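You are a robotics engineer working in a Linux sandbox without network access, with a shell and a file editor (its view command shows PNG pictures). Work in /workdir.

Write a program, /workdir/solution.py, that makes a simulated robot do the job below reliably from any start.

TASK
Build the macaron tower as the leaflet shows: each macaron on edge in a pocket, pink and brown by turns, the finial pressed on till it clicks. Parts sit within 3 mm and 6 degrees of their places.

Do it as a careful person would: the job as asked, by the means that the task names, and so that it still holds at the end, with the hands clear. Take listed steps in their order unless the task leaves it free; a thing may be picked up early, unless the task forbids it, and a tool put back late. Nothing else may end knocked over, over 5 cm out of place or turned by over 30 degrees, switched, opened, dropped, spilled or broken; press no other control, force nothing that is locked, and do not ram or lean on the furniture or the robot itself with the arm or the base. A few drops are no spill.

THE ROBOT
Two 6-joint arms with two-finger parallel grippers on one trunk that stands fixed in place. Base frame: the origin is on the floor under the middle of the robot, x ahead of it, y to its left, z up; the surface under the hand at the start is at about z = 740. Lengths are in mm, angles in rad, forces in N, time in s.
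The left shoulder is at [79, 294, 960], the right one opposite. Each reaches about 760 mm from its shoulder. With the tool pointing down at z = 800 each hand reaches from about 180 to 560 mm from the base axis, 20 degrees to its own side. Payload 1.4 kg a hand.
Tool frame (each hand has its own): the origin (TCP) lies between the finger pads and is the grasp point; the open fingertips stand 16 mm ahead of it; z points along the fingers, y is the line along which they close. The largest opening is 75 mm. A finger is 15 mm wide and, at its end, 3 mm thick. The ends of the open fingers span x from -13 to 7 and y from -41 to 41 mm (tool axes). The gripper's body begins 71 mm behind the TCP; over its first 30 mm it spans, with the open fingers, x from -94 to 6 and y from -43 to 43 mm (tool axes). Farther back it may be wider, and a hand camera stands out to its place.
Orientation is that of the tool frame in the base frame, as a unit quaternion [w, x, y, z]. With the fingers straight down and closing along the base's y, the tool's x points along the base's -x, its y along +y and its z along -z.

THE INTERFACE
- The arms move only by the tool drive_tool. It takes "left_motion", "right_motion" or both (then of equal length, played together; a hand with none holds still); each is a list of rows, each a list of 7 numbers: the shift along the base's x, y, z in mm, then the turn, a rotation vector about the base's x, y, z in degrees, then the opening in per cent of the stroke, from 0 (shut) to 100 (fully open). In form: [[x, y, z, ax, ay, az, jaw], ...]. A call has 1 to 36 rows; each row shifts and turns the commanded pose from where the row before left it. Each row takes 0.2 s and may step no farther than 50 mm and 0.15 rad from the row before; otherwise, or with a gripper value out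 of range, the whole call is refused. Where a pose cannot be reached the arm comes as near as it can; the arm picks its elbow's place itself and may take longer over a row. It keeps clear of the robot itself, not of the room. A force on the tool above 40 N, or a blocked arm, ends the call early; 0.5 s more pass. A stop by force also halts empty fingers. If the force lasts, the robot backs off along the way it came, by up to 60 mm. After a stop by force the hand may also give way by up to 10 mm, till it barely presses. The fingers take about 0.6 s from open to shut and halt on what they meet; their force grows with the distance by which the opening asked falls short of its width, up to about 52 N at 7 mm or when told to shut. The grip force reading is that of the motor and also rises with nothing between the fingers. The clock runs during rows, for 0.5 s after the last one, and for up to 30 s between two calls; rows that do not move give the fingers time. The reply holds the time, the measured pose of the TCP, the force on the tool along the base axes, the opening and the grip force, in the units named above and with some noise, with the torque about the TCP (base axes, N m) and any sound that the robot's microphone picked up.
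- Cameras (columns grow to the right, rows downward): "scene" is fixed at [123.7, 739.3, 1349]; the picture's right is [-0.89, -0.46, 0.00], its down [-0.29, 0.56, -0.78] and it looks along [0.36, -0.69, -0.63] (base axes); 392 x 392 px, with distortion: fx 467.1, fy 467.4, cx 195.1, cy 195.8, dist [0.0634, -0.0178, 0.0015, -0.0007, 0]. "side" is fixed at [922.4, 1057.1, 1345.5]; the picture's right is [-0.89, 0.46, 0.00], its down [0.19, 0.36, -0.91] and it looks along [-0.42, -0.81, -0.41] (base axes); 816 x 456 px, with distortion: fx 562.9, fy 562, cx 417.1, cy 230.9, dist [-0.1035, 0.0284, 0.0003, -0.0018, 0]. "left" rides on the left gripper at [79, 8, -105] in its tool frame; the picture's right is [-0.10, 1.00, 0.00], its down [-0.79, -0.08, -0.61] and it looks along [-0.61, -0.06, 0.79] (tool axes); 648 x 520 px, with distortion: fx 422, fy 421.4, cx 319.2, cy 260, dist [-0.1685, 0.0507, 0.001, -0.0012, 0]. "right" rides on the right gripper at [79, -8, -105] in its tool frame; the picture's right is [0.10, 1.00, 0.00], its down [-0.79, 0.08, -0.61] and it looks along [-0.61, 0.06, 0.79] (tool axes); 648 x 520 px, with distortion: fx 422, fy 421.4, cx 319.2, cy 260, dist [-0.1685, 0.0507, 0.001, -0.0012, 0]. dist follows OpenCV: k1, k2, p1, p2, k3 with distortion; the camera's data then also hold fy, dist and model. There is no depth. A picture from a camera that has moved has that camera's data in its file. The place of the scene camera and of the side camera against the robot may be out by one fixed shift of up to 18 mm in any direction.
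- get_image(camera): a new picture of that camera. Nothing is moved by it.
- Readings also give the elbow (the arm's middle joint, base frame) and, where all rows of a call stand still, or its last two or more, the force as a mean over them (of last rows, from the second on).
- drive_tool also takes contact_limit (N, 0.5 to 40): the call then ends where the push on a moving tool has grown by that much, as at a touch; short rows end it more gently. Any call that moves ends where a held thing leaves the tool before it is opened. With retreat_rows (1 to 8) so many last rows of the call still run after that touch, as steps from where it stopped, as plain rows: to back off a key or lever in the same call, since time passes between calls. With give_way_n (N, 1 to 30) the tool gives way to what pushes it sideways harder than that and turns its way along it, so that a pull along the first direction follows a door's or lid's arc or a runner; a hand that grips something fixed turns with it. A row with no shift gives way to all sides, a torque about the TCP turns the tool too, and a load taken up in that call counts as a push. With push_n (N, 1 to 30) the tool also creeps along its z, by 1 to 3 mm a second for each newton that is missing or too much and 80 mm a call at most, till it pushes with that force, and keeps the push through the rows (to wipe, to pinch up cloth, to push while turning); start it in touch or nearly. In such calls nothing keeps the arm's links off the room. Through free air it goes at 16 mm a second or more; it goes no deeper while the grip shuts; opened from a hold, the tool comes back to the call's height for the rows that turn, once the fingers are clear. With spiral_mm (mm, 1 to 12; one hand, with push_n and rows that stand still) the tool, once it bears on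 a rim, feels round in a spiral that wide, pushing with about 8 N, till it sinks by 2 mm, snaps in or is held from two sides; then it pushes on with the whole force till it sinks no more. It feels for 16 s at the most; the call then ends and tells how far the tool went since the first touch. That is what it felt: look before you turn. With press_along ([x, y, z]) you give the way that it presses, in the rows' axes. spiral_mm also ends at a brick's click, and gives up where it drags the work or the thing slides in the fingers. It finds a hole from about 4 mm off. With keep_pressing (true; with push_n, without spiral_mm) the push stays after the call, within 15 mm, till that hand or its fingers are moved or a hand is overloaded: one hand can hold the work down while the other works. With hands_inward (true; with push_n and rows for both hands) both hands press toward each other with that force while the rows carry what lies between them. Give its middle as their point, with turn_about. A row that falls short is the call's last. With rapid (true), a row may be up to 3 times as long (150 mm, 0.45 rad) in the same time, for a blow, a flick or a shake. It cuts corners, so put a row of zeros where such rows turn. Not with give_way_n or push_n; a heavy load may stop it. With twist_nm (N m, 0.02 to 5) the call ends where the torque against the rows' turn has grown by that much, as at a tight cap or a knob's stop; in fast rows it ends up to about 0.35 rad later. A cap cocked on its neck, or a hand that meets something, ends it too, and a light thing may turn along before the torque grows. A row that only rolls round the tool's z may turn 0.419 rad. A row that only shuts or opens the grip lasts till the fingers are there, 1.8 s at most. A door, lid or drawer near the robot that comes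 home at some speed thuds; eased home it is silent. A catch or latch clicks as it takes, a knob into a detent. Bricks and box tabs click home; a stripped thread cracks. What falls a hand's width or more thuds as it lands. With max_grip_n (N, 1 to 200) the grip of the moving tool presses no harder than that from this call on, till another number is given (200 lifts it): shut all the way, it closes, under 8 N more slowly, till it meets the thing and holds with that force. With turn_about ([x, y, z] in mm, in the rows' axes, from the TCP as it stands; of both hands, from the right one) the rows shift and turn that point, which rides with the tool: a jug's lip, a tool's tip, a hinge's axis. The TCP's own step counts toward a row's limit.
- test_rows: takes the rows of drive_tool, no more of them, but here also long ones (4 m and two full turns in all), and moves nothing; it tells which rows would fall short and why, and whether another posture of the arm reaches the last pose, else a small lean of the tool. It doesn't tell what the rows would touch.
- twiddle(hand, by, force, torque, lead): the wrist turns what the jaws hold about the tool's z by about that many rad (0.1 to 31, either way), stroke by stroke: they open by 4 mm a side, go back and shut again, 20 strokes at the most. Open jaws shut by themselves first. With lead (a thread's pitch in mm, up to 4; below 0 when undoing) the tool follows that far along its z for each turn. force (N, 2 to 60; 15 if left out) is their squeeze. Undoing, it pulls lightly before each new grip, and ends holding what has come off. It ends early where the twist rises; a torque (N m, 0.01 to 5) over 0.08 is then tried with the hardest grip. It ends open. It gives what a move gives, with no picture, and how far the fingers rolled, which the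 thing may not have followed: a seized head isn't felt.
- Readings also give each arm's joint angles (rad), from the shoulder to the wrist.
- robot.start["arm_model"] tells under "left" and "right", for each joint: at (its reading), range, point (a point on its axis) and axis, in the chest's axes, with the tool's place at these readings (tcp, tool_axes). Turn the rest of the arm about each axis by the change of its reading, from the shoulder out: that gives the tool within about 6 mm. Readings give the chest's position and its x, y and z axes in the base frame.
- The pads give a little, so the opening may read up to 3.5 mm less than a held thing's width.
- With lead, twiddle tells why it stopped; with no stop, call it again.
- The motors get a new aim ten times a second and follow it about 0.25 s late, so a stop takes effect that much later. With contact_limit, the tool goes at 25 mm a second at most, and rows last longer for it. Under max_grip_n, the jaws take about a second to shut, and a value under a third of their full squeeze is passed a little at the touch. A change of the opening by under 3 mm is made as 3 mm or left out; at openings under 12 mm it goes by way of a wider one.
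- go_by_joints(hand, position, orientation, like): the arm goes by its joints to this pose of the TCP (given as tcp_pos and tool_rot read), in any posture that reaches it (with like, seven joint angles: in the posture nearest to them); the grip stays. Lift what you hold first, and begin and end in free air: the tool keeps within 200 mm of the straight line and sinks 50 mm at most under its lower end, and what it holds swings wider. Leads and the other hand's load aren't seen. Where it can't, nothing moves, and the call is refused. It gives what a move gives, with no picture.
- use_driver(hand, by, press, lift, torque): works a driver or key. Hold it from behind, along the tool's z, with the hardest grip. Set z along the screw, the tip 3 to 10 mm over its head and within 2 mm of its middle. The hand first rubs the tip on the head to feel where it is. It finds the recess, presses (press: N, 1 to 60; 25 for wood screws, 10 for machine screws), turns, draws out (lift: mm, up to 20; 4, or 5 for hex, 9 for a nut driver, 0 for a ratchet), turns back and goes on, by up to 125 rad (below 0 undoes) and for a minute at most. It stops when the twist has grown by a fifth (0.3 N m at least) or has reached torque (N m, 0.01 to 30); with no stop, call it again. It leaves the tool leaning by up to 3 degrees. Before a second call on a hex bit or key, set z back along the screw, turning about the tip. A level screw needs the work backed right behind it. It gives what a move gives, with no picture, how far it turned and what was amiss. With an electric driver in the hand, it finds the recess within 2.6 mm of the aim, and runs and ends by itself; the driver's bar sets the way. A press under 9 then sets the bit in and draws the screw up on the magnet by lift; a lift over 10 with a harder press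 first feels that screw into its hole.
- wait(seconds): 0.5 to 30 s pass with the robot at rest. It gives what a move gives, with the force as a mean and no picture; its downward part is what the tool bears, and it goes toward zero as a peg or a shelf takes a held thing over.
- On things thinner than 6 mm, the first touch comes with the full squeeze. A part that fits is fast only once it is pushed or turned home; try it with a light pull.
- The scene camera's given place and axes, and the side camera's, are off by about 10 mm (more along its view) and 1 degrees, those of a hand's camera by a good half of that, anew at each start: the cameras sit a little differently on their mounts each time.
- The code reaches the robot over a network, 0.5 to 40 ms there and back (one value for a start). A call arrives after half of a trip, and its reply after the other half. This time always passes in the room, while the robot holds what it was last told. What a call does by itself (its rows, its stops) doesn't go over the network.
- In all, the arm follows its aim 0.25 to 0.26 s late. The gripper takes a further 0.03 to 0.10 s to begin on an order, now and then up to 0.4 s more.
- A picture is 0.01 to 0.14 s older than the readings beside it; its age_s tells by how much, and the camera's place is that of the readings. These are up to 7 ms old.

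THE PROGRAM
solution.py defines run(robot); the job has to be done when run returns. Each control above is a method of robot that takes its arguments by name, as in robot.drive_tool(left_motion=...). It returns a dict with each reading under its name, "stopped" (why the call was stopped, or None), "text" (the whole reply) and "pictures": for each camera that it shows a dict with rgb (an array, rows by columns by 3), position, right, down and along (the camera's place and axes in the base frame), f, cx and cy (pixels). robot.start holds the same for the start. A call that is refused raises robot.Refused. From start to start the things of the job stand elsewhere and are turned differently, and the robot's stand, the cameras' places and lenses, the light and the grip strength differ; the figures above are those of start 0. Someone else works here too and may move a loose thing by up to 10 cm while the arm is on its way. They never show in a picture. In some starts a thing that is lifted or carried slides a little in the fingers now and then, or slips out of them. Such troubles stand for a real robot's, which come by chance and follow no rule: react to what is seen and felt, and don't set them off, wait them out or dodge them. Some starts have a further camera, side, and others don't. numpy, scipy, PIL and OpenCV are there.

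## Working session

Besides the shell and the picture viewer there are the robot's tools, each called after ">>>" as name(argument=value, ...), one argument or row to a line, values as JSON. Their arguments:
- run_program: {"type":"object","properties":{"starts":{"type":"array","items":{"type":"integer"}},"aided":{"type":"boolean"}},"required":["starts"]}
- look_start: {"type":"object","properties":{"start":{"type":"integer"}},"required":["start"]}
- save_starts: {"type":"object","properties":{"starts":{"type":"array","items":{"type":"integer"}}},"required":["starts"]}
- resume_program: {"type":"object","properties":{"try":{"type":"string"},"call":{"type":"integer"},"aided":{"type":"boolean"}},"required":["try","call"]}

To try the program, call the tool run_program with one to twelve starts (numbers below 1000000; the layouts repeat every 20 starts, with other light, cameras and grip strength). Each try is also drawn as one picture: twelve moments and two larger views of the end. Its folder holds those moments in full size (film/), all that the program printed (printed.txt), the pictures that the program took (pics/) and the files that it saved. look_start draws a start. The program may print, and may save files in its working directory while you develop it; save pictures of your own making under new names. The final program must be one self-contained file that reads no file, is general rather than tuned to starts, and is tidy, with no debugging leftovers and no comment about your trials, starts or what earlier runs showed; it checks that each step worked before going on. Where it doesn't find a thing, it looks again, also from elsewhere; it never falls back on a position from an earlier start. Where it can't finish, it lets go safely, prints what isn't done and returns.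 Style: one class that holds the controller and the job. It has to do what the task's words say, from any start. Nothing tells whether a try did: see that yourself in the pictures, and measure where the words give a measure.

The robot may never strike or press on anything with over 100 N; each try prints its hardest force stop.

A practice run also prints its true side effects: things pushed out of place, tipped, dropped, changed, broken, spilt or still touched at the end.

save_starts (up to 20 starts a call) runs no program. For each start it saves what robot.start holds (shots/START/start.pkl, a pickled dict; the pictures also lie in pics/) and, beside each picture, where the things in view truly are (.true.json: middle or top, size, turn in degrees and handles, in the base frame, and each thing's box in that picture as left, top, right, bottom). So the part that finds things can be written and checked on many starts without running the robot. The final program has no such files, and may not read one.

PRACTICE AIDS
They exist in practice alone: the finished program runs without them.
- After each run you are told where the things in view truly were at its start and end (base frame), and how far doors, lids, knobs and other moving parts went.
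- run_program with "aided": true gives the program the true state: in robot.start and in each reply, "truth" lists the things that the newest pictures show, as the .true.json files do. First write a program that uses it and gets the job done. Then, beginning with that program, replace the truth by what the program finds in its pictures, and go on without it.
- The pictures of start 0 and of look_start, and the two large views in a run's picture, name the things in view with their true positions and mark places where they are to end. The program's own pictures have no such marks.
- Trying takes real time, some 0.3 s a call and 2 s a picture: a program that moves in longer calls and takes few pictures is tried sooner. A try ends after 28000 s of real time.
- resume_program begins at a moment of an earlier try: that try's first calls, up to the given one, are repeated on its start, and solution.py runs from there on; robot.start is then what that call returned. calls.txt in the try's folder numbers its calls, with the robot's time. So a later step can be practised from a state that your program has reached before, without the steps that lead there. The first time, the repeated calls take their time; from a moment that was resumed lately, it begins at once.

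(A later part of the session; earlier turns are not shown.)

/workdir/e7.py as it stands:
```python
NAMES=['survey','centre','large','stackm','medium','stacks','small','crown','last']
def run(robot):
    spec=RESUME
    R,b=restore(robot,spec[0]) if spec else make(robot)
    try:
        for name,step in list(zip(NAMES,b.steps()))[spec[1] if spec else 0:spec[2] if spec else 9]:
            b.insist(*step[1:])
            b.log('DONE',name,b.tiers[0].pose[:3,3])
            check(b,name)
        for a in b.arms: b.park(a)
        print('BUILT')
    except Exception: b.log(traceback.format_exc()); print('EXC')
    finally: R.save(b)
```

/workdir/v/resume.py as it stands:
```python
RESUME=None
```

```bash
cd /workdir && ls && wc -l src/* && cat go.sh mk.sh
```

```text
an5.py
an6.py
core.py
dbg.py
dev.py
e5.py
e6.py
e7.py
ed.py
fit2.py
fit4.py
go.sh
kin.py
lay.py
lg.sh
lib0.py
m.py
mk.sh
off.py
old
pics
pl.py
r.sh
replay.py
runs
sh.py
shots
sm.sh
solution.py
src
start0
t1.py
t10.py
t11.py
t12.py
t13.py
t14.py
t15.py
t16.py
t17.py
t18.py
t19.py
t2.py
t20.py
t21.py
t22.py
t23.py
t24.py
t25.py
t26.py
t27.py
t28.py
t29.py
t3.py
t30.py
t31.py
t32.py
t33.py
t4.py
t5.py
t6.py
t7.py
t8.py
t9.py
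v
vis0.py
  137 src/00_head.py
   45 src/10_const.py
   92 src/20_arm.py
  111 src/30_move.py
  263 src/40_see.py
   36 src/45_outline.py
  183 src/50_find.py
  114 src/60_calib.py
  123 src/70_plan.py
  104 src/75_handle.py
  210 src/80_job.py
    4 src/90_run.py
 1422 total
#!/bin/bash
# usage: go.sh ['RUN/ck.pkl',from,to]
cd /workdir; echo "RESUME=${1:-None}" > v/resume.py; ./mk.sh dev.py v/resume.py e7.py
#!/bin/bash
# usage: mk.sh [extra files]  -> solution.py ; core.py is the class alone (for offline work)
cd /workdir; cat src/[0-8]*.py > core.py
if [ $# -gt 0 ]; then cat core.py "$@" > solution.py; else cat src/*.py > solution.py; fi
python3 -c "import ast;ast.parse(open('solution.py').read())"
```

```bash
cd /workdir && cat src/00_head.py src/10_const.py src/20_arm.py src/30_move.py
```

```text
"""Builds the macaron tower of the leaflet with two soft arms and their hand cameras.

Lengths are in mm, angles in rad and poses are 4 x 4 matrices. Every part is a body of
revolution about its own z axis. The joint readings only bring a hand near its work: each
grasp and each placing is steered by fitting the known shapes to that hand's pictures.
"""
import itertools
from copy import copy
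from types import SimpleNamespace

import cv2
import numpy as np
from numpy.linalg import inv, norm
from scipy.optimize import least_squares

X, Y, Z = np.eye(3)
DEG = np.pi / 180


def record(**fields):
    """A bundle of fields that equals only itself."""
    return SimpleNamespace(identity=object(), **fields)


def frame(turn=(0, 0, 0), place=(0, 0, 0)):
    """A pose from a rotation vector (or matrix) and a position."""
    pose = np.eye(4)
    turn = np.asarray(turn, float)
    pose[:3, :3] = turn if turn.ndim == 2 else cv2.Rodrigues(turn)[0]
    pose[:3, 3] = place
    return pose


def shift(*place):
    return frame(place=np.ravel(place))


def gap(a, b):
    """Shift and turn, along the outer axes, that lead from pose a to pose b."""
    return np.r_[b[:3, 3] - a[:3, 3], cv2.Rodrigues(b[:3, :3] @ a[:3, :3].T)[0].ravel()]


def moved(pose, step):
    """The pose after such a shift and turn."""
    return frame(frame(step[3:])[:3, :3] @ pose[:3, :3], pose[:3, 3] + step[:3])


def apply(pose, points):
    return np.asarray(points, float) @ pose[:3, :3].T + pose[:3, 3]


def unit(v):
    return v / (norm(v, axis=-1, keepdims=True) + 1e-12)


def heading(v):
    return np.arctan2(v[1], v[0])


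def wrap(angle, period=2 * np.pi):
    return (angle + period / 2) % period - period / 2


def pointing(place, yaw=0.0, lean=0.0, roll=0.0):
    """Tool pose with the fingers down and tipped by lean toward yaw; unrolled, its camera trails behind."""
    return shift(place) @ frame(yaw * Z) @ frame((np.pi - lean) * Y) @ frame(-roll * Z)


def lying(place, yaw):
    """Pose of a body whose axis is level and points along yaw."""
    return shift(place) @ frame(yaw * Z) @ frame(np.pi / 2 * Y)


def levelled(pose):
    """The same body, spun about its axis so that its y axis is level."""
    return pose @ frame(np.arctan2(-pose[2, 1], -pose[2, 0]) * Z)


def spins(notch):
    """All turns about z by multiples of this angle."""
    return np.array([frame(a * Z) for a in np.arange(0, 2 * np.pi - 0.01, notch)])


def spun_like(pose, like, notch):
    """The upright pose, spun by the multiple of notch that brings it nearest to like."""
    turn = heading(like[:, 0]) - heading(pose[:, 0])
    return pose @ frame((turn - wrap(turn, notch)) * Z)


def aligned(pose, goal):
    """The body at the goal's place and along the goal's axis, either way round, turned as little as can be."""
    axis = goal[:3, 2] * np.sign(goal[:3, 2] @ pose[:3, 2])
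    normal = np.cross(pose[:3, 2], axis)
    return moved(pose, np.r_[goal[:3, 3] - pose[:3, 3], unit(normal) * np.arctan2(norm(normal), pose[:3, 2] @ axis)])


def blur(image, sigma):
    return cv2.GaussianBlur(image, (0, 0), sigma)


def sample(image, pixels):
    """Image values between the pixels."""
    at = np.clip(pixels, -9, 9999).astype(np.float32).reshape(-1, pixels.shape[-2], 2)
    values = cv2.remap(image, at, None, cv2.INTER_LINEAR, borderMode=cv2.BORDER_REPLICATE)
    return values.reshape(pixels.shape[:-1] + image.shape[2:])


def solid(*profile):
    """A convex body of revolution from its (radius, height) corners, listed upward."""
    corners = np.array([(0, profile[0][1]), *profile, (0, profile[-1][1])], float)
    sides = np.diff(corners, axis=0)
    normals = unit(sides @ [[0, -1], [1, 0]])
    ring = np.exp(2j * np.pi * np.arange(48) / 48)
    skin = np.array([(r * at.real, r * at.imag, z) for r, z in profile for at in ring])
    return record(normals=normals, offsets=(normals * corners[:-1]).sum(1), skin=skin,
                           size=norm(corners, axis=1).max())


def post(radius, low, high):
    return solid((radius, low), (radius, high))


def ball(radius, height):
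    return solid(*[(radius * np.cos(a), height + radius * np.sin(a)) for a in np.linspace(-1.45, 1.45, 13)])


def fixture(name, place, *bodies):
    """Something that is only in the way."""
    return record(name=name, colour=None, pose=shift(place), parts=bodies, solids=bodies)


def barrier(name, edge, toward, *profiles):
    """A straight obstacle, as the side of a huge round one; each profile lists (overhang, height) corners."""
    huge = 1e6
    return fixture(name, edge - huge * toward, *[solid(*[(huge + out, z) for out, z in corners]) for corners in profiles])


class TowerBuilder:
    STROKE, HOVER = 75.0, 42.0  # the widest opening; how far over its work a hand arrives
    PARKED = np.array([0, -0.3, 1.15, 0.45, np.pi / 2, 0])  # an arm raised high above the other one's work
    LEVER = np.array([450.0, 320, 210, 150, 255, 256])  # how much a rad of each joint counts as travel

    STEEP = 1.15  # the most that a hand leans from the vertical
    EASE, NOTCH = 3.0, 7.5 * DEG  # how far each finger backs off to let go; the step between the grasps that are tried

    # The tiers, measured from the top of their plates. Pockets lie on a ring, the first one along x. Turned by
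    # any multiple of its notch, a tier has a pocket in line with a pink one and one of each tier between.
    TIERS = {"large tier": dict(pockets=8, ring=76.0, rim=98.0, base=26.0, notch=360 * DEG, colours=("pink", "brown")),
             "medium tier": dict(pockets=6, ring=56.0, rim=77.0, base=4.0, notch=30 * DEG, colours=("green",)),
             "small tier": dict(pockets=3, ring=39.0, rim=60.0, base=4.0, notch=60 * DEG, colours=("yellow",))}
    POCKET, WALL, WALL_TOP = (12.2, 19.4), 2.5, 9.0  # inner half sizes along and across the ring's radius
    PLAY = np.array([0, 2.4, 1.0])  # of a macaron in its pocket: down, along and across
    COLUMN, COLUMN_TOP, PEG_TOP = 11.0, 51.0, 63.0
    RADIUS, THICK, TRAY_FLOOR = 20.5, 22.0, 4.0  # of a macaron, and where it stands in its tray
    KNOB, FINIAL = 11.5, 37.3  # the radius and the length of the finial
    SPACING = 1.2  # between the points at which an outline is looked for
    COUNTS = {"pink": 4, "brown": 4, "green": 6, "yellow": 3, "gold": 1}
    HUES = {"pink": 16 * DEG, "brown": 41 * DEG, "gold": 70 * DEG, "yellow": 78 * DEG, "green": 112 * DEG}

    # A finger's cross sections: tool z, x of its far edge, thickness. Its near side is flat.
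    FINGER = np.array([(16, -3.5, 1.0), (-16.8, -29.2, 6.7), (-45, -51.3, 18.2), (-60, -80, 22.5)])
    FINGER_SIDE = 6.0

    def __init__(self, robot):
        self.robot = robot
        self.reply = robot.start
        self.random = np.random.default_rng(0)
        self.table = 740.0
        self.left, self.right = self.arms = [self.make_arm(hand) for hand in ("left", "right")]
        self.tiers = [self.make_tier(name) for name in self.TIERS]
        self.parts, self.tower, self.trays, self.missing, self.sightings = [], [], [], [], []
        chest = robot.start["chest position"][2]
        self.trunk = [barrier("crossbar", 166 * X, X, [(0, chest - 157), (0, chest - 87)])]
        self.trunk += [fixture("shoulder", arm.base, post(48, -46, 90)) for arm in self.arms]
        self.room, self.area, self.way, self.shunned, self.clicked = [], None, None, [], False

    @property
    def things(self):
        """All that is known to stand around."""
        known = self.tiers + self.parts + self.trays + self.trunk + self.room
        return [thing for thing in known if thing.pose is not None and thing not in (self.left.held, self.right.held)]

    # ---------------------------------------------------------------- arm model

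    def make_arm(self, hand):
        """The arm's chain, laid out at the posture where its forearm and tool point straight ahead."""
        start = self.robot.start
        model, used = start["arm_model"][hand], [0, 1, 3, 4, 5, 6]
        chest = np.array(start["chest position"])
        at, axes = np.array(model["at"])[used], unit(np.array(model["axis"])[used])
        points = np.array(model["point"])[used] + chest
        zero = np.array([0, 0, np.pi / 2, 0, np.pi / 2, 0])
        turned, pivots, signs = np.eye(4), [], []
        for point, axis, angle, along in zip(points, axes, zero - at, (Z, Y, Y, Y, Z, X)):
            pivots.append(apply(turned, point))
            signs.append(np.sign(turned[:3, :3] @ axis @ along))
            turned = turned @ shift(point) @ frame(axis * angle) @ shift(-point)
        pivots.append(apply(turned, np.array(model["tcp"]) + chest))
        pivots[4] = pivots[5] = np.array([pivots[4][0], pivots[4][1], pivots[5][2]])
        arm = record(name=hand, side=1 if hand == "left" else -1, base=pivots[0], zero=zero,
                              links=np.diff(pivots, axis=0) * [1, 0, 1], signs=np.array(signs),
                              limits=np.array(model["range"])[used], errors=np.zeros(16), held=None, grasp=None, origin=None,
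                              jaw=self.STROKE, width=start[hand + "_width"])
        arm.q = self.solve(arm, self.read_pose(arm, start))
        arm.mount = inv(self.read_pose(arm, start)) @ self.camera_pose(start["pictures"][hand])
        arm.eye, arm.optics = arm.mount.copy(), self.optics(start["pictures"][hand])
        return arm

    @staticmethod
    def read_pose(arm, reply):
        w, *v = reply[arm.name + "_tool_rot"]
        return frame(2 * np.arctan2(norm(v), w) * unit(np.array(v)), reply[arm.name + "_tcp_pos"])

    @staticmethod
    def camera_pose(picture):
        u, _, v = np.linalg.svd(np.array([picture["right"], picture["down"], picture["along"]]).T)
        return frame(u @ v, picture["position"])

    @staticmethod
    def chain(arm, q):
        """Tool pose, joint axes and joint places of the ideal arm at the joint angles q."""
        turn, place, axes, places = np.eye(3), arm.base, [], []
        for axis, sign, angle, link in zip((Z, Y, Y, Y, Z, X), arm.signs, q - arm.zero, arm.links):
            axes.append(turn @ axis * sign)
            places.append(place)
            turn = turn @ cv2.Rodrigues(axis * sign * angle)[0]
            place = place + turn @ link
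        return frame(turn @ np.array([[0, 0, 1], [0, 1, 0], [-1, 0, 0]]), place), np.array(axes), np.array(places)

    @staticmethod
    def solve(arm, tool):
        """Joint angles of the ideal arm for a tool pose; beyond its reach the elbow is straight."""
        turn = tool[:3, :3] @ np.array([[0, 0, -1], [0, 1, 0], [1, 0, 0]])
        wrist = tool[:3, 3] - turn @ arm.links[5] - arm.base
        yaw = heading(wrist)
        c, s = np.cos(yaw), np.sin(yaw)
        rest = np.array([[c, s, 0], [-s, c, 0], [0, 0, 1]]) @ turn
        pitch = np.arctan2(-rest[2, 0], rest[0, 0])
        offset, upper, fore, last = arm.links[:4, 0] - 1j * arm.links[:4, 2]
        span = np.hypot(*wrist[:2]) - 1j * wrist[2] - offset - last * np.exp(1j * pitch)
        bend = (abs(span) ** 2 - abs(upper) ** 2 - abs(fore) ** 2) / (2 * abs(upper) * abs(fore))
        elbow = np.arccos(min(max(bend, -1), 1)) - np.angle(fore / upper)
        shoulder = np.angle(span) - np.angle(upper + fore * np.exp(1j * elbow))
        angles = [yaw, wrap(shoulder), elbow, wrap(pitch - shoulder - elbow), np.arcsin(min(max(rest[1, 0], -1), 1)),
                  np.arctan2(-rest[1, 2], rest[1, 1])]
        return arm.zero + arm.signs * angles

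    @staticmethod
    def slack(arm, q):
        """How far the joints are from their limits, and the elbow from being straight."""
        return min((q - arm.limits[:, 0]).min(), (arm.limits[:, 1] - q).min(), (q[2] - 0.55) / 2)

    def weight_torques(self, arm, q):
        """Roughly what gravity asks of the four joints that sag, in N m, beyond a middling posture."""
        tool, axes, places = self.chain(arm, q)
        masses = np.array([1.3, 1.0, 0.5, 0.9])
        middles = np.array([places[1:3].mean(0), places[2:4].mean(0), places[4], apply(tool, (-35, 0, -100))])
        levers = [masses[first:] @ (middles[first:] - places[joint]) for first, joint in ((0, 1), (1, 2), (2, 3), (3, 4))]
        return np.array([axis[1] * lever[0] - axis[0] * lever[1] for axis, lever in zip(axes[1:], levers)]) / 102 - [8.5, 4.5, 0, 0]

    def misreading(self, arm, q, errors):
        """True minus read joint angles: an offset for each joint, and the sag under gravity."""
        return errors[:6] + np.r_[0, errors[6:10] * self.weight_torques(arm, q), 0]

    def hand_at(self, arm, q=None, errors=None):
        """Where the fingers truly are at these readings."""
        q, errors = arm.q if q is None else q, arm.errors if errors is None else errors
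        return self.chain(arm, q + self.misreading(arm, q, errors))[0] @ frame(errors[13:], errors[10:13])

    def readings_for(self, arm, hand):
        """The readings at which the fingers truly are at this pose."""
        true = self.solve(arm, hand @ inv(frame(arm.errors[13:], arm.errors[10:13])))
        return true - self.misreading(arm, true - arm.errors[:6], arm.errors)

    # ---------------------------------------------------------------- motion

    def drive(self, arm, steps, jaw=None, **options):
        """Sends the steps as rows, cut to length; a stop that no option asked for is an error."""
        arm.jaw = arm.jaw if jaw is None else float(np.clip(jaw, 0, self.STROKE))
        rows = []
        for step in np.array(steps, float):
            parts = int(max(norm(step[:3]) / 48, norm(step[3:]) / 0.145)) + 1
            rows += [[*(step[:3] / parts).tolist(), *(step[3:] / parts / DEG).tolist(), arm.jaw / self.STROKE * 100]] * parts
        for first in range(0, len(rows), 36):
            self.reply = self.robot.drive_tool(**{arm.name + "_motion": rows[first:first + 36]}, **options)
            arm.q, arm.width = self.solve(arm, self.read_pose(arm, self.reply)), self.reply[arm.name + "_width"]
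            self.clicked |= any(sound in str(self.reply.get("heard")) for sound in ("snap", "click"))
            if self.reply["stopped"] and not {"contact_limit", "push_n"} & set(options):
                raise RuntimeError(f"the {arm.name} arm was stopped: {self.reply['stopped']}")

    def follow(self, arm, path, pace=36.0, rest=2, **options):
        """Runs through these readings from where the arm is, easing in and out; pace is in mm a row."""
        path = np.array([arm.q, *path])
        lengths = np.r_[0, np.cumsum(norm(np.diff(path, axis=0) * self.LEVER, axis=1) + 1e-6)]
        count = int(lengths[-1] / pace) + 3
        speeds = np.minimum(np.minimum(np.arange(1, count + 1), np.arange(count, 0, -1)), 3)
        marks = np.r_[0, np.cumsum(speeds)] / speeds.sum() * lengths[-1]
        poses = [self.chain(arm, q)[0] for q in np.array([np.interp(marks, lengths, angles) for angles in path.T]).T]
        self.drive(arm, [gap(a, b) for a, b in zip(poses, poses[1:])] + [np.zeros(6)] * rest, **options)

    def straight(self, arm, start, goal):
        """Readings along the straight line between two poses of the hand."""
        step = gap(start, goal)
        count = int(norm(step[:3]) / 12 + norm(step[3:]) / 0.1) + 1
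        return [self.readings_for(arm, moved(start, step * at / count)) for at in range(1, count + 1)]

    def upward(self, arm, height):
        """Readings straight up from where the hand is, as far as the arm can follow."""
        hand = self.hand_at(arm)
        return list(itertools.takewhile(lambda q: self.slack(arm, q) > 0, self.straight(arm, hand, shift(height * Z) @ hand)))

    def approach(self, arm, goal, heights, **options):
        """Brings the hand to these heights above the goal; each call also mends part of the error left so far."""
        last = self.hand_at(arm)[2, 3] - goal[2, 3]
        for height in heights:
            was, aim = (self.chain(arm, self.readings_for(arm, shift(up * Z) @ goal))[0] for up in (last, height))
            error = gap(self.chain(arm, arm.q)[0], was)
            if norm(error[:3]) > 25:
                raise RuntimeError(f"the {arm.name} hand is too far off its work")
            gains = np.interp(norm(error[:3]), (1, 3), (0.6, 0.95)), np.interp(norm(error[3:]), (0.01, 0.03), (0.3, 0.9))
            step = gap(was, aim) + error * np.repeat(gains, 3)
            count = 2 + int(norm(step[:3]) / 9 + norm(step[3:]) / 0.06)
            self.drive(arm, [step / count] * count + [np.zeros(6)] * (count > 2), **options)
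            last = height

    def hand_points(self, arm, width):
        """Points on the fingers, the gripper's body and the camera with its stalk."""
        body = np.mgrid[-94:7:12.5, -48:49:12, -92:-66:25].reshape(3, -1).T
        motor = [(-44 + 32 * np.cos(a), 32 * np.sin(a), z) for a in np.arange(0, 6.2, 0.52) for z in (-130, -170, -210)]
        camera = apply(arm.mount, np.mgrid[-13:14:13, -13:14:13, -38:-11:13].reshape(3, -1).T)
        stalk = np.linspace((-10, 0, -119), (80, 0, -119), 8)
        return np.vstack([self.finger_points(width, np.linspace(16, -66, 16)), body, motor, camera, stalk])

    def clearance(self, arm, postures, points, ignore=(), sunk=0.0):
        """How near these points of the hand, and the wrist, come to the table and the things in each posture."""
        clouds, around = [], 38 * np.vstack([np.eye(3), -np.eye(3)])
        for q in postures:
            _, axes, places = self.chain(arm, q + self.misreading(arm, q, arm.errors))
            clouds.append(np.vstack([apply(self.hand_at(arm, q), points), places[4] - 70 * axes[4] + around, places[3] + around]))
        clouds = np.array(clouds)
        nearest = clouds[..., 2] - self.table + sunk
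        for thing in self.things:
            if thing not in ignore:
                near = norm(clouds - thing.pose[:3, 3], axis=-1) < max(body.size for body in thing.solids) + 30
                if near.any():
                    nearest[near] = np.minimum(nearest[near], self.distance(clouds[near], [thing]))
        return nearest.min(1)

    def travel(self, arm, goal, rise=0.0, **options):
        """Goes straight up by rise and then to a pose, lifting the arm at its shoulder to clear all things."""
        lead, end = self.upward(arm, rise) if rise else [], self.readings_for(arm, goal)
        begin, points = lead[-1] if lead else arm.q, self.hand_points(arm, max(arm.width, options.get("jaw", 0)))
        if arm.held:
            points = np.vstack([points] + [apply(arm.grasp, body.skin[::3]) for body in arm.held.solids])
        at = np.linspace(0, 1, 25)[:, None]
        across, arch = np.clip(1.4 * at - 0.2, 0, 1), np.minimum(1, 4 * np.minimum(at, 1 - at))
        detours, best = itertools.product(np.arange(0, 0.75, 0.07), (0, 0.2, 0.4), (0, 0.25)), None
        for lift, draw, swing in sorted(detours, key=sum):
            path = begin + (end - begin) * (across if lift else at) + arch * [arm.side * swing, -lift - draw, draw, 0.6 * lift, 0, 0]
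            path[1:-1] = np.clip(path[1:-1], arm.limits[:, 0] + 0.03, arm.limits[:, 1] - 0.03)
            room = self.clearance(arm, path, points)
            spare = (room - np.minimum(20, np.minimum(room[0] + 60 * at, room[-1] + 60 * (1 - at)).ravel() - 2)).min()
            if not best or spare > best[0] + 1:
                best = spare, path
            if best[0] > -1:
                break
        if best[0] < -14:
            raise RuntimeError(f"the {arm.name} arm has no free way")
        self.follow(arm, [*lead, *best[1][1:]], **options)

    def azimuth(self, arm, point):
        return heading(point - arm.base)

    def above(self, arm, yaw, reach, height, lean=0.0, roll=0.0):
        """A pose of the hand over the table, told from its own shoulder; yaw and roll count outward."""
        place = np.r_[arm.base[:2] + reach * np.array([np.cos(yaw), np.sin(yaw * arm.side)]), self.table + height]
        return pointing(place, yaw * arm.side, lean, roll * arm.side)

    def park(self, arm):
        if norm(arm.q - self.PARKED) > 0.3:
            self.travel(arm, self.hand_at(arm, self.PARKED), rest=0)

    def other(self, arm):
        return self.left if arm is self.right else self.right
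```

```bash
cd /workdir && cat src/40_see.py src/45_outline.py
```

```text
    # ---------------------------------------------------------------- pictures

    def look(self, arm):
        """A new picture from the hand's camera; its pose also gives the most exact joint angles."""
        picture = self.robot.get_image(camera=arm.name)["pictures"][arm.name]
        arm.q = self.solve(arm, self.camera_pose(picture) @ inv(arm.mount))
        return self.make_view(arm, picture)

    @staticmethod
    def optics(picture):
        return dict(focal=np.array([picture["f"], picture.get("fy", picture["f"])]), shape=picture["rgb"].shape[:2],
                    centre=np.array([picture["cx"], picture["cy"]]), lens=np.array(picture.get("dist", np.zeros(5)), float))

    def make_view(self, arm, picture):
        rgb = blur(picture["rgb"].astype(np.float32), 0.7)
        coarse = np.log(rgb[::4, ::4].reshape(-1, 3) + 4)
        cast = coarse - coarse.mean(1, keepdims=True)
        plain = (np.abs(cast).max(1) < 0.16) & (coarse.mean(1) > np.percentile(coarse.mean(1), 40)) & (coarse.max(1) < 5.5)
        red, green, blue = np.moveaxis(rgb * np.exp(-np.median(cast[plain], axis=0)).astype(np.float32), 2, 0)
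        grey = (red + green + blue) / 3
        return SimpleNamespace(**vars(self.foresee(arm, self.hand_at(arm), arm.width)), q=arm.q.copy(), masks={}, shades={},
                               grey=grey, light=np.log(grey + 8),
                               tint=np.dstack([(red - green) * 0.7071, (red + green - 2 * blue) * 0.4082]))

    def foresee(self, arm, hand, width):
        """Where the camera is at this pose of the hand, and which of its pixels the gripper leaves free."""
        view = record(arm=arm, width=width, pose=arm.eye, **arm.optics)
        hidden = np.zeros(view.shape, np.uint8)
        hidden[int(0.8 * len(hidden)):] = 1
        for finger in np.split(self.project(view, self.finger_points(width, np.linspace(16, -46, 14))), 2):
            pixels = finger.reshape(14, -1, 2).round().astype(np.int32)
            for slab in zip(pixels, pixels[1:]):
                cv2.fillConvexPoly(hidden, cv2.convexHull(np.vstack(slab)), 1)
        view.free = (1 - cv2.dilate(hidden, np.ones((9, 9), np.uint8))).astype(np.float32)
        view.free[:4] = view.free[:, :4] = view.free[:, -4:] = 0
        view.pose = hand @ arm.eye
        return view

    def renew(self, view):
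        """The same picture, placed by the latest calibration."""
        vars(view).update(vars(self.foresee(view.arm, self.hand_at(view.arm, view.q), view.width)), masks={})
        return view

    @staticmethod
    def from_hand(view):
        """The same picture, with the hand's frame in place of the room's."""
        return SimpleNamespace(**{**vars(view), "pose": view.arm.eye})

    @staticmethod
    def project(view, points):
        seen = (points - view.pose[:3, 3]) @ view.pose[:3, :3]
        flat = np.clip(seen[..., :2] / np.maximum(seen[..., 2:], 1), -3, 3)
        k1, k2, p1, p2, k3 = view.lens
        x, y, r = flat[..., 0], flat[..., 1], (flat ** 2).sum(-1)
        radial = 1 + r * (k1 + r * (k2 + r * k3))
        bent = [x * radial + 2 * p1 * x * y + p2 * (r + 2 * x * x), y * radial + p1 * (r + 2 * y * y) + 2 * p2 * x * y]
        return np.stack(bent, -1) * view.focal + view.centre

    @staticmethod
    def point_at(view, pixel, height):
        """Where the ray through a pixel is at this height."""
        matrix = np.c_[np.diag(view.focal), view.centre].tolist() + [[0, 0, 1]]
        flat = cv2.undistortPoints(np.array([[pixel]], float), np.array(matrix), view.lens).ravel()
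        ray = view.pose[:3, :3] @ np.r_[flat, 1]
        return view.pose[:3, 3] + ray * (height - view.pose[2, 3]) / min(ray[2], -0.05)

    def shade(self, view, colour):
        """How much of this colour each pixel has, from 0 for greys and other hues to about 1."""
        if colour not in view.shades:
            hue = self.HUES[colour]
            along, across = (view.tint @ np.float32([np.cos(a), np.sin(a)]) for a in (hue, hue + np.pi / 2))
            strength = np.maximum(along - 1.5 * np.maximum(np.abs(blur(across, 1)) - 0.15 * along, 0), 0)
            view.shades[colour] = strength / (np.maximum(cv2.dilate(strength, np.ones((7, 7))), 0.25 * blur(view.grey, 3)) + 1)
        return view.shades[colour]

    def mask(self, view, colour):
        """The pixels of this colour."""
        if colour not in view.masks:
            a, b = np.moveaxis(blur(view.tint, 0.8), 2, 0)
            strong = np.hypot(a, b) > 0.17 * (view.grey + 8) + 1.5
            view.masks[colour] = strong & (np.abs(wrap(np.arctan2(b, a) - self.HUES[colour])) < 14 * DEG) & (view.free > 0)
        return view.masks[colour]

    def blobs(self, view, colour, height):
        """Pixel, place at this height and seen area in square mm of each patch of this colour."""
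        scale = view.focal[0] / max(view.pose[2, 3] - height, 100)
        brush = cv2.getStructuringElement(cv2.MORPH_ELLIPSE, (2 * int(2.5 * scale) + 1,) * 2)
        whole = cv2.morphologyEx(self.mask(view, colour).astype(np.uint8), cv2.MORPH_CLOSE, brush)
        _, _, stats, pixels = cv2.connectedComponentsWithStats(whole)
        for count, pixel in zip(stats[1:, cv2.CC_STAT_AREA], pixels[1:]):
            if count >= 25:
                place = self.point_at(view, pixel, height)
                yield pixel, place, count * (norm(place - view.pose[:3, 3]) / view.focal[0]) ** 2

    # ---------------------------------------------------------------- fitting shapes to pictures

    def snap(self, view, image, edges, reach, strong, ridge=0.0):
        """Finds each edge in the image within reach pixels: a rise toward its bright side, or a bright ridge."""
        points, along, bright = edges
        pixels = self.project(view, points)
        normals = unit(self.project(view, points + 0.2 * along) - pixels) @ [[0, 1], [-1, 0]]
        spread = ((self.project(view, points + 0.2 * bright) - pixels) * normals).sum(1) / 0.2
        normals *= np.sign(spread)[:, None]
        half = np.maximum(np.abs(spread) * ridge, 2)[:, None] if ridge else 0.9
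        steps = np.arange(-np.ceil(2 * reach) - 1, np.ceil(2 * reach) + 2) / 2
        sideways = normals @ [[0, 1.5], [-1.5, 0]]
        low, middle, high = (sum(sample(image, (pixels + side * sideways)[:, None] + (steps + out * half)[..., None]
                                        * normals[:, None]) for side in (-1, 0, 1)) / 3 for out in (-1, 0, 1))
        if image.ndim == 3:
            contrast = unit(high[:, -3:].sum(1) - low[:, :3].sum(1))[:, None]
            low, high = (low * contrast).sum(2), (high * contrast).sum(2)
        rise = middle - np.maximum(low, high) + (2 * middle - low - high) / 4 if ridge else high - low
        before, here, after = rise[:, :-2], rise[:, 1:-1], rise[:, 2:]
        merit = np.where((here > before) & (here >= after), np.minimum(here, 3 * strong), 0)
        merit *= 1 - 0.6 * (steps[1:-1] / steps[-1]) ** 2
        best = np.arange(len(points)), merit.argmax(1)
        bend = np.minimum(before[best] - 2 * here[best] + after[best], -1e-9)
        offsets = steps[1:-1][best[1]] + np.clip((before[best] - after[best]) / bend / 4, -0.5, 0.5)
        weights = np.where(merit[best] > strong / 5, np.minimum(here[best] / strong, 1), 0)
        return record(view=view, points=points, pixels=pixels + offsets[:, None] * normals, normals=normals,
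                               weights=weights)

    def adjust(self, pose, matches, expected, doubt, tolerance):
        """Moves the pose so that its edges meet the matches; gives it with its support and its information."""
        own = [apply(inv(pose), match.points) for match in matches]
        weights = np.concatenate([match.weights for match in matches])

        def misses(at):
            return np.concatenate([((self.project(match.view, apply(at, points)) - match.pixels) * match.normals).sum(1)
                                   for match, points in zip(matches, own)])

        miss = misses(pose)
        slopes = np.stack([(misses(moved(pose, step)) - miss) * 1e4 for step in np.eye(6) * 1e-4], 1)
        for _ in range(3):
            trust = weights / (tolerance * (1 + (miss / tolerance) ** 2)) ** 2
            information = slopes.T @ (slopes * trust[:, None])
            pull = gap(pose, expected) / doubt ** 2 - slopes.T @ (trust * miss)
            pose = moved(pose, np.linalg.solve(information + np.diag(doubt ** -2.0), pull))
            miss = misses(pose)
        return pose, (weights * (np.abs(miss) < max(tolerance, 1.2))).sum(), information

    def pocket_edges(self, tier, lines):
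        """Points, directions and bright sides of lines on top of the pockets' walls: (inset, side) each."""
        half = np.array(self.POCKET)
        edges = []
        for (inset, side), sign, (across, along, count) in itertools.product(lines, (-1, 1), ((X, Y, 7), (Y, X, 4))):
            for at in np.linspace(-1, 1, count) * (half @ along[:2] - 3.5):
                place = tier.ring * X + self.WALL_TOP * Z + sign * (half @ across[:2] + inset) * across + at * along
                edges.append((place, along, sign * side * across))
        return np.concatenate([apply(turn, edges) for turn in spins(tier.pitch)]).transpose(1, 0, 2)

    def make_part(self, colour, pose=None):
        """A macaron of this colour or, if it is gold, the finial with its ball at the upper end."""
        if colour == "gold":
            end = self.FINIAL / 2
            return record(name="finial", colour=colour, pose=pose, grip=15, twins=spins(2 * self.NOTCH), solids=[post(self.KNOB, -end, end)],
                          parts=[post(self.KNOB, -end, self.KNOB - end), ball(self.KNOB, end - self.KNOB)])
        shell = [(19.2, 2.0), (20.2, 2.7), (self.RADIUS, 3.6)]
        shell += [(self.RADIUS * np.cos(a) ** 0.75, 5.2 + 6.07 * np.sin(a) ** 0.75) for a in np.linspace(0, 1.45, 8)]
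        return record(name=colour + " macaron", colour=colour, pose=pose, grip=3,
                      twins=np.vstack([spins(self.NOTCH), frame(np.pi * X) @ spins(self.NOTCH)]),
                      solids=[post(self.RADIUS, -self.THICK / 2, self.THICK / 2)],
                      parts=[solid(*shell), solid(*[(r, -z) for r, z in reversed(shell)]), post(19.2, -2, 2)])

    def make_tier(self, name):
        tier = record(name=name, pose=None, colour=None, grip=60, **self.TIERS[name])
        tier.parts = [post(tier.rim, -tier.base, 0), post(self.COLUMN, 0, self.COLUMN_TOP), post(6, 0, self.PEG_TOP)]
        tier.solids = tier.parts + [post(tier.rim, 0, self.WALL_TOP)]
        tier.twins, tier.pitch = spins(tier.notch), 2 * np.pi / tier.pockets
        tier.ridges = self.pocket_edges(tier, [(self.WALL / 2, 1)])
        out = np.array([(np.cos(a), np.sin(a), 0) for a in np.arange(0, 2 * np.pi, 7 / tier.rim)])
        tier.edges = np.hstack([self.pocket_edges(tier, [(0, 1), (self.WALL, -1)]), [out * tier.rim, np.cross(Z, out), -out]])
        return tier

    @staticmethod
    def distance(points, things, bodies="solids"):
        """How far each point is, at the least, from these things; below zero inside them."""
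        nearest = np.full(points.shape[:-1], 999.0)
        for thing in things:
            own = apply(inv(thing.pose), points)
            flat = np.stack([np.hypot(own[..., 0], own[..., 1]), own[..., 2]], -1)
            for body in getattr(thing, bodies):
                nearest = np.minimum(nearest, (flat @ body.normals.T - body.offsets).max(-1))
        return nearest

    def in_sight(self, view, points, others, margin=1.5):
        """Which of the points neither the gripper nor one of these things hides."""
        rays = points[:, None] + unit(view.pose[:3, 3] - points)[:, None] * np.arange(4, 124, 3.5)[:, None]
        free = sample(view.free, self.project(view, points)) > 0.99
        near = [thing for thing in others if self.distance(points[::4], [thing], "parts").min() < 120]
        free[free] = self.distance(rays[free], near, "parts").min(1) > margin
        return free

    def fit_tier(self, tier, view, start, doubt, reach, others=(), riders=()):
        """The tier's pose near start: by its empty pockets' walls and the macarons on it, then by its sharp edges."""
        pose, doubt = start, np.array(doubt, float)
        others = [*others, record(pose=start, parts=tier.parts[1:])]
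        scale = view.focal[0] / norm(start[:3, 3] - view.pose[:3, 3])
        empty = self.distance(apply(tier.pose if riders else start, tier.ridges[0]), riders) > 4

        def visible(edges, hiders):
            return edges[:, self.in_sight(view, apply(pose, edges[0]), hiders)] if edges.size else edges

        walls = [(view.light, visible(tier.ridges[:, empty], others), 0.08, 0.9 * self.WALL)]
        for rider in riders:
            edges = self.carried(inv(start), self.outline(view, rider, start @ inv(tier.pose) @ rider.pose))
            walls.append((self.shade(view, rider.colour), visible(edges[:, ::3], [o for o in others if o is not rider]), 0.1, 0))
        share, support, information = 0.0, 0.0, np.zeros((6, 6))
        for far in [far for far in (9, 6, 4, 2.5) if far <= reach] + [1.1, 0.9]:
            others[-1].pose = pose
            groups = walls if far > 2 else [(view.light, visible(tier.edges, others), 0.05, 0)]
            matches = [self.snap(view, image, self.carried(pose, edges), far * scale, strong, ridge)
                       for image, edges, strong, ridge in groups if edges.shape[1] > 3]
            if not matches:
                break
            pose, agreeing, information = self.adjust(pose, matches, start, doubt, max(0.3 * far * scale, 0.7))
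            if far > (5 if riders else 2):
                support, share = agreeing, agreeing / sum(len(match.points) for match in matches)
        return record(pose=pose, support=support, share=share, view=view, good=share > 0.62 and support > 22,
                      information=information)

    @staticmethod
    def carried(pose, edges):
        """Edges, given in a body's frame, when the body is at this pose."""
        return np.array([apply(pose, edges[0]), edges[1] @ pose[:3, :3].T, edges[2] @ pose[:3, :3].T])

    def finger_points(self, width, levels):
        """Points on both fingers' cross sections at these levels along the tool."""
        far, thick = (np.interp(-levels, -self.FINGER[:, 0], column) for column in self.FINGER.T[1:])
        return np.array([(x, side * (width / 2 + y), z) for side in (-1, 1) for z, back, deep in zip(levels, far, thick)
                         for x in np.linspace(back, self.FINGER_SIDE, 5) for y in (0, deep)])

    def finger_edges(self, width):
        """The open fingers' outlines as the hand's camera sees them."""
        (tip, far, thin), (knee, back, thick), (root, _, thickest), _ = self.FINGER
        edges = []
        for side in (-1, 1):
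            near, inner = self.FINGER_SIDE, side * width / 2
            corners = np.array([(near, inner + side * thickest, root), (near, inner + side * thick, knee),
                                (near, inner + side * thin, tip), (near, inner, tip), (far, inner, tip), (back, inner, knee)])
            for a, b, count, bright in zip(corners, corners[1:], (8, 10, 2, 4, 10), (side * Y, side * Y, Z, Z, -X)):
                edges += [(a + (b - a) * at, unit(b - a), bright) for at in np.linspace(0, 1, count + 2)[1:-1]]
        return np.array(edges).transpose(1, 0, 2)

    def find_fingers(self, arm, views):
        """Finds where the camera sits against the fingers, from pictures of the open hand."""
        view = self.from_hand(views[0])
        light = np.mean([view.light for view in views], axis=0)
        points, along, bright = edges = self.finger_edges(arm.width)
        normals, soft = self.snap(view, light, edges, 1, 0.1).normals, blur(light, 2)
        shifts = np.mgrid[-18:19:1.5, -18:19:1.5, -24:25:2].reshape(3, -1).T @ arm.eye[:3, :3].T
        pixels = self.project(view, points + shifts[:, None])
        rise = sample(soft, pixels + 2.5 * normals) - sample(soft, pixels - 2.5 * normals)
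        pose = shift(shifts[np.clip(rise, -0.3, 0.3).sum(1).argmax()])
        grey = np.mean([view.grey / view.grey.mean() for view in views], axis=0)
        for reach in (6, 4, 3, 2):
            match = self.snap(view, grey, (apply(pose, points), along, bright), reach, 0.08)
            pose, support, _ = self.adjust(pose, [match], np.eye(4), np.repeat([8, 0.01], 3), reach / 3)
        if support < len(points) / 3:
            raise RuntimeError(f"the {arm.name} camera doesn't show its fingers")
        arm.eye = inv(pose) @ arm.eye
        return support

    def outline(self, view, thing, pose):
        """Points, directions and inner sides along the thing's outline, as it would be seen at this pose."""
        hulls, edges = [], []
        spacing = self.SPACING * view.focal[0] / norm(pose[:3, 3] - view.pose[:3, 3])
        for body in thing.parts:
            skin = apply(pose, body.skin)
            pixels = self.project(view, skin).astype(np.float32)
            order = cv2.convexHull(pixels, returnPoints=False).ravel()
            ring = np.r_[order, order[0]]
            lengths = np.r_[0, np.cumsum(norm(np.diff(pixels[ring], axis=0), axis=1))] + 1e-6 * np.arange(len(ring))
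            marks = np.linspace(0, lengths[-1], int(min(lengths[-1] / spacing, 150)) + 3, endpoint=False)
            before, points, after = (np.array([np.interp((marks + step) % lengths[-1], lengths, axis) for axis in skin[ring].T]).T
                                     for step in (-1, 0, 1))
            hulls.append(pixels[order])
            edges.append(np.array([points, unit(after - before), unit(points.mean(0) - points)]))
        for k, edge in enumerate(edges):
            pixels = self.project(view, edge[0]).tolist()
            edges[k] = edge[:, [all(cv2.pointPolygonTest(hull, at, True) < -1.5 for hull in hulls[:k] + hulls[k + 1:]) for at in pixels]]
        return np.hstack(edges)

    def fit_outline(self, thing, view, start, doubt, reach, others=()):
        """The pose near start at which the thing's outline meets the edge of its colour, and then the sharp edge there."""
        pose, doubt, shade = start, np.array(doubt, float), self.shade(view, thing.colour)
        scale, sharp = view.focal[0] / norm(start[:3, 3] - view.pose[:3, 3]), np.dstack([view.tint, 0.6 * view.grey]) / 35
        support = share = inside = 0.0
        for far in [far for far in (9, 6, 4, 2.5) if far <= reach] + [1.2, 0.8]:
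            edges = self.outline(view, thing, pose)
            edges = edges[:, self.in_sight(view, edges[0], others)] if edges.size else edges
            if edges.shape[1] < 6:
                break
            match = self.snap(view, shade if far > 2 else sharp, edges, far * scale, 0.1)
            inside = (sample(shade, self.project(view, edges[0] + 5 * edges[2])) > 0.3).mean()
            pose, support, _ = self.adjust(pose, [match], start, doubt, max(0.3 * far * scale, 0.7))
            share = support / len(match.points)
        return record(pose=pose, support=support, share=share, good=share > 0.65 and support > 22 and inside > 0.5)
```

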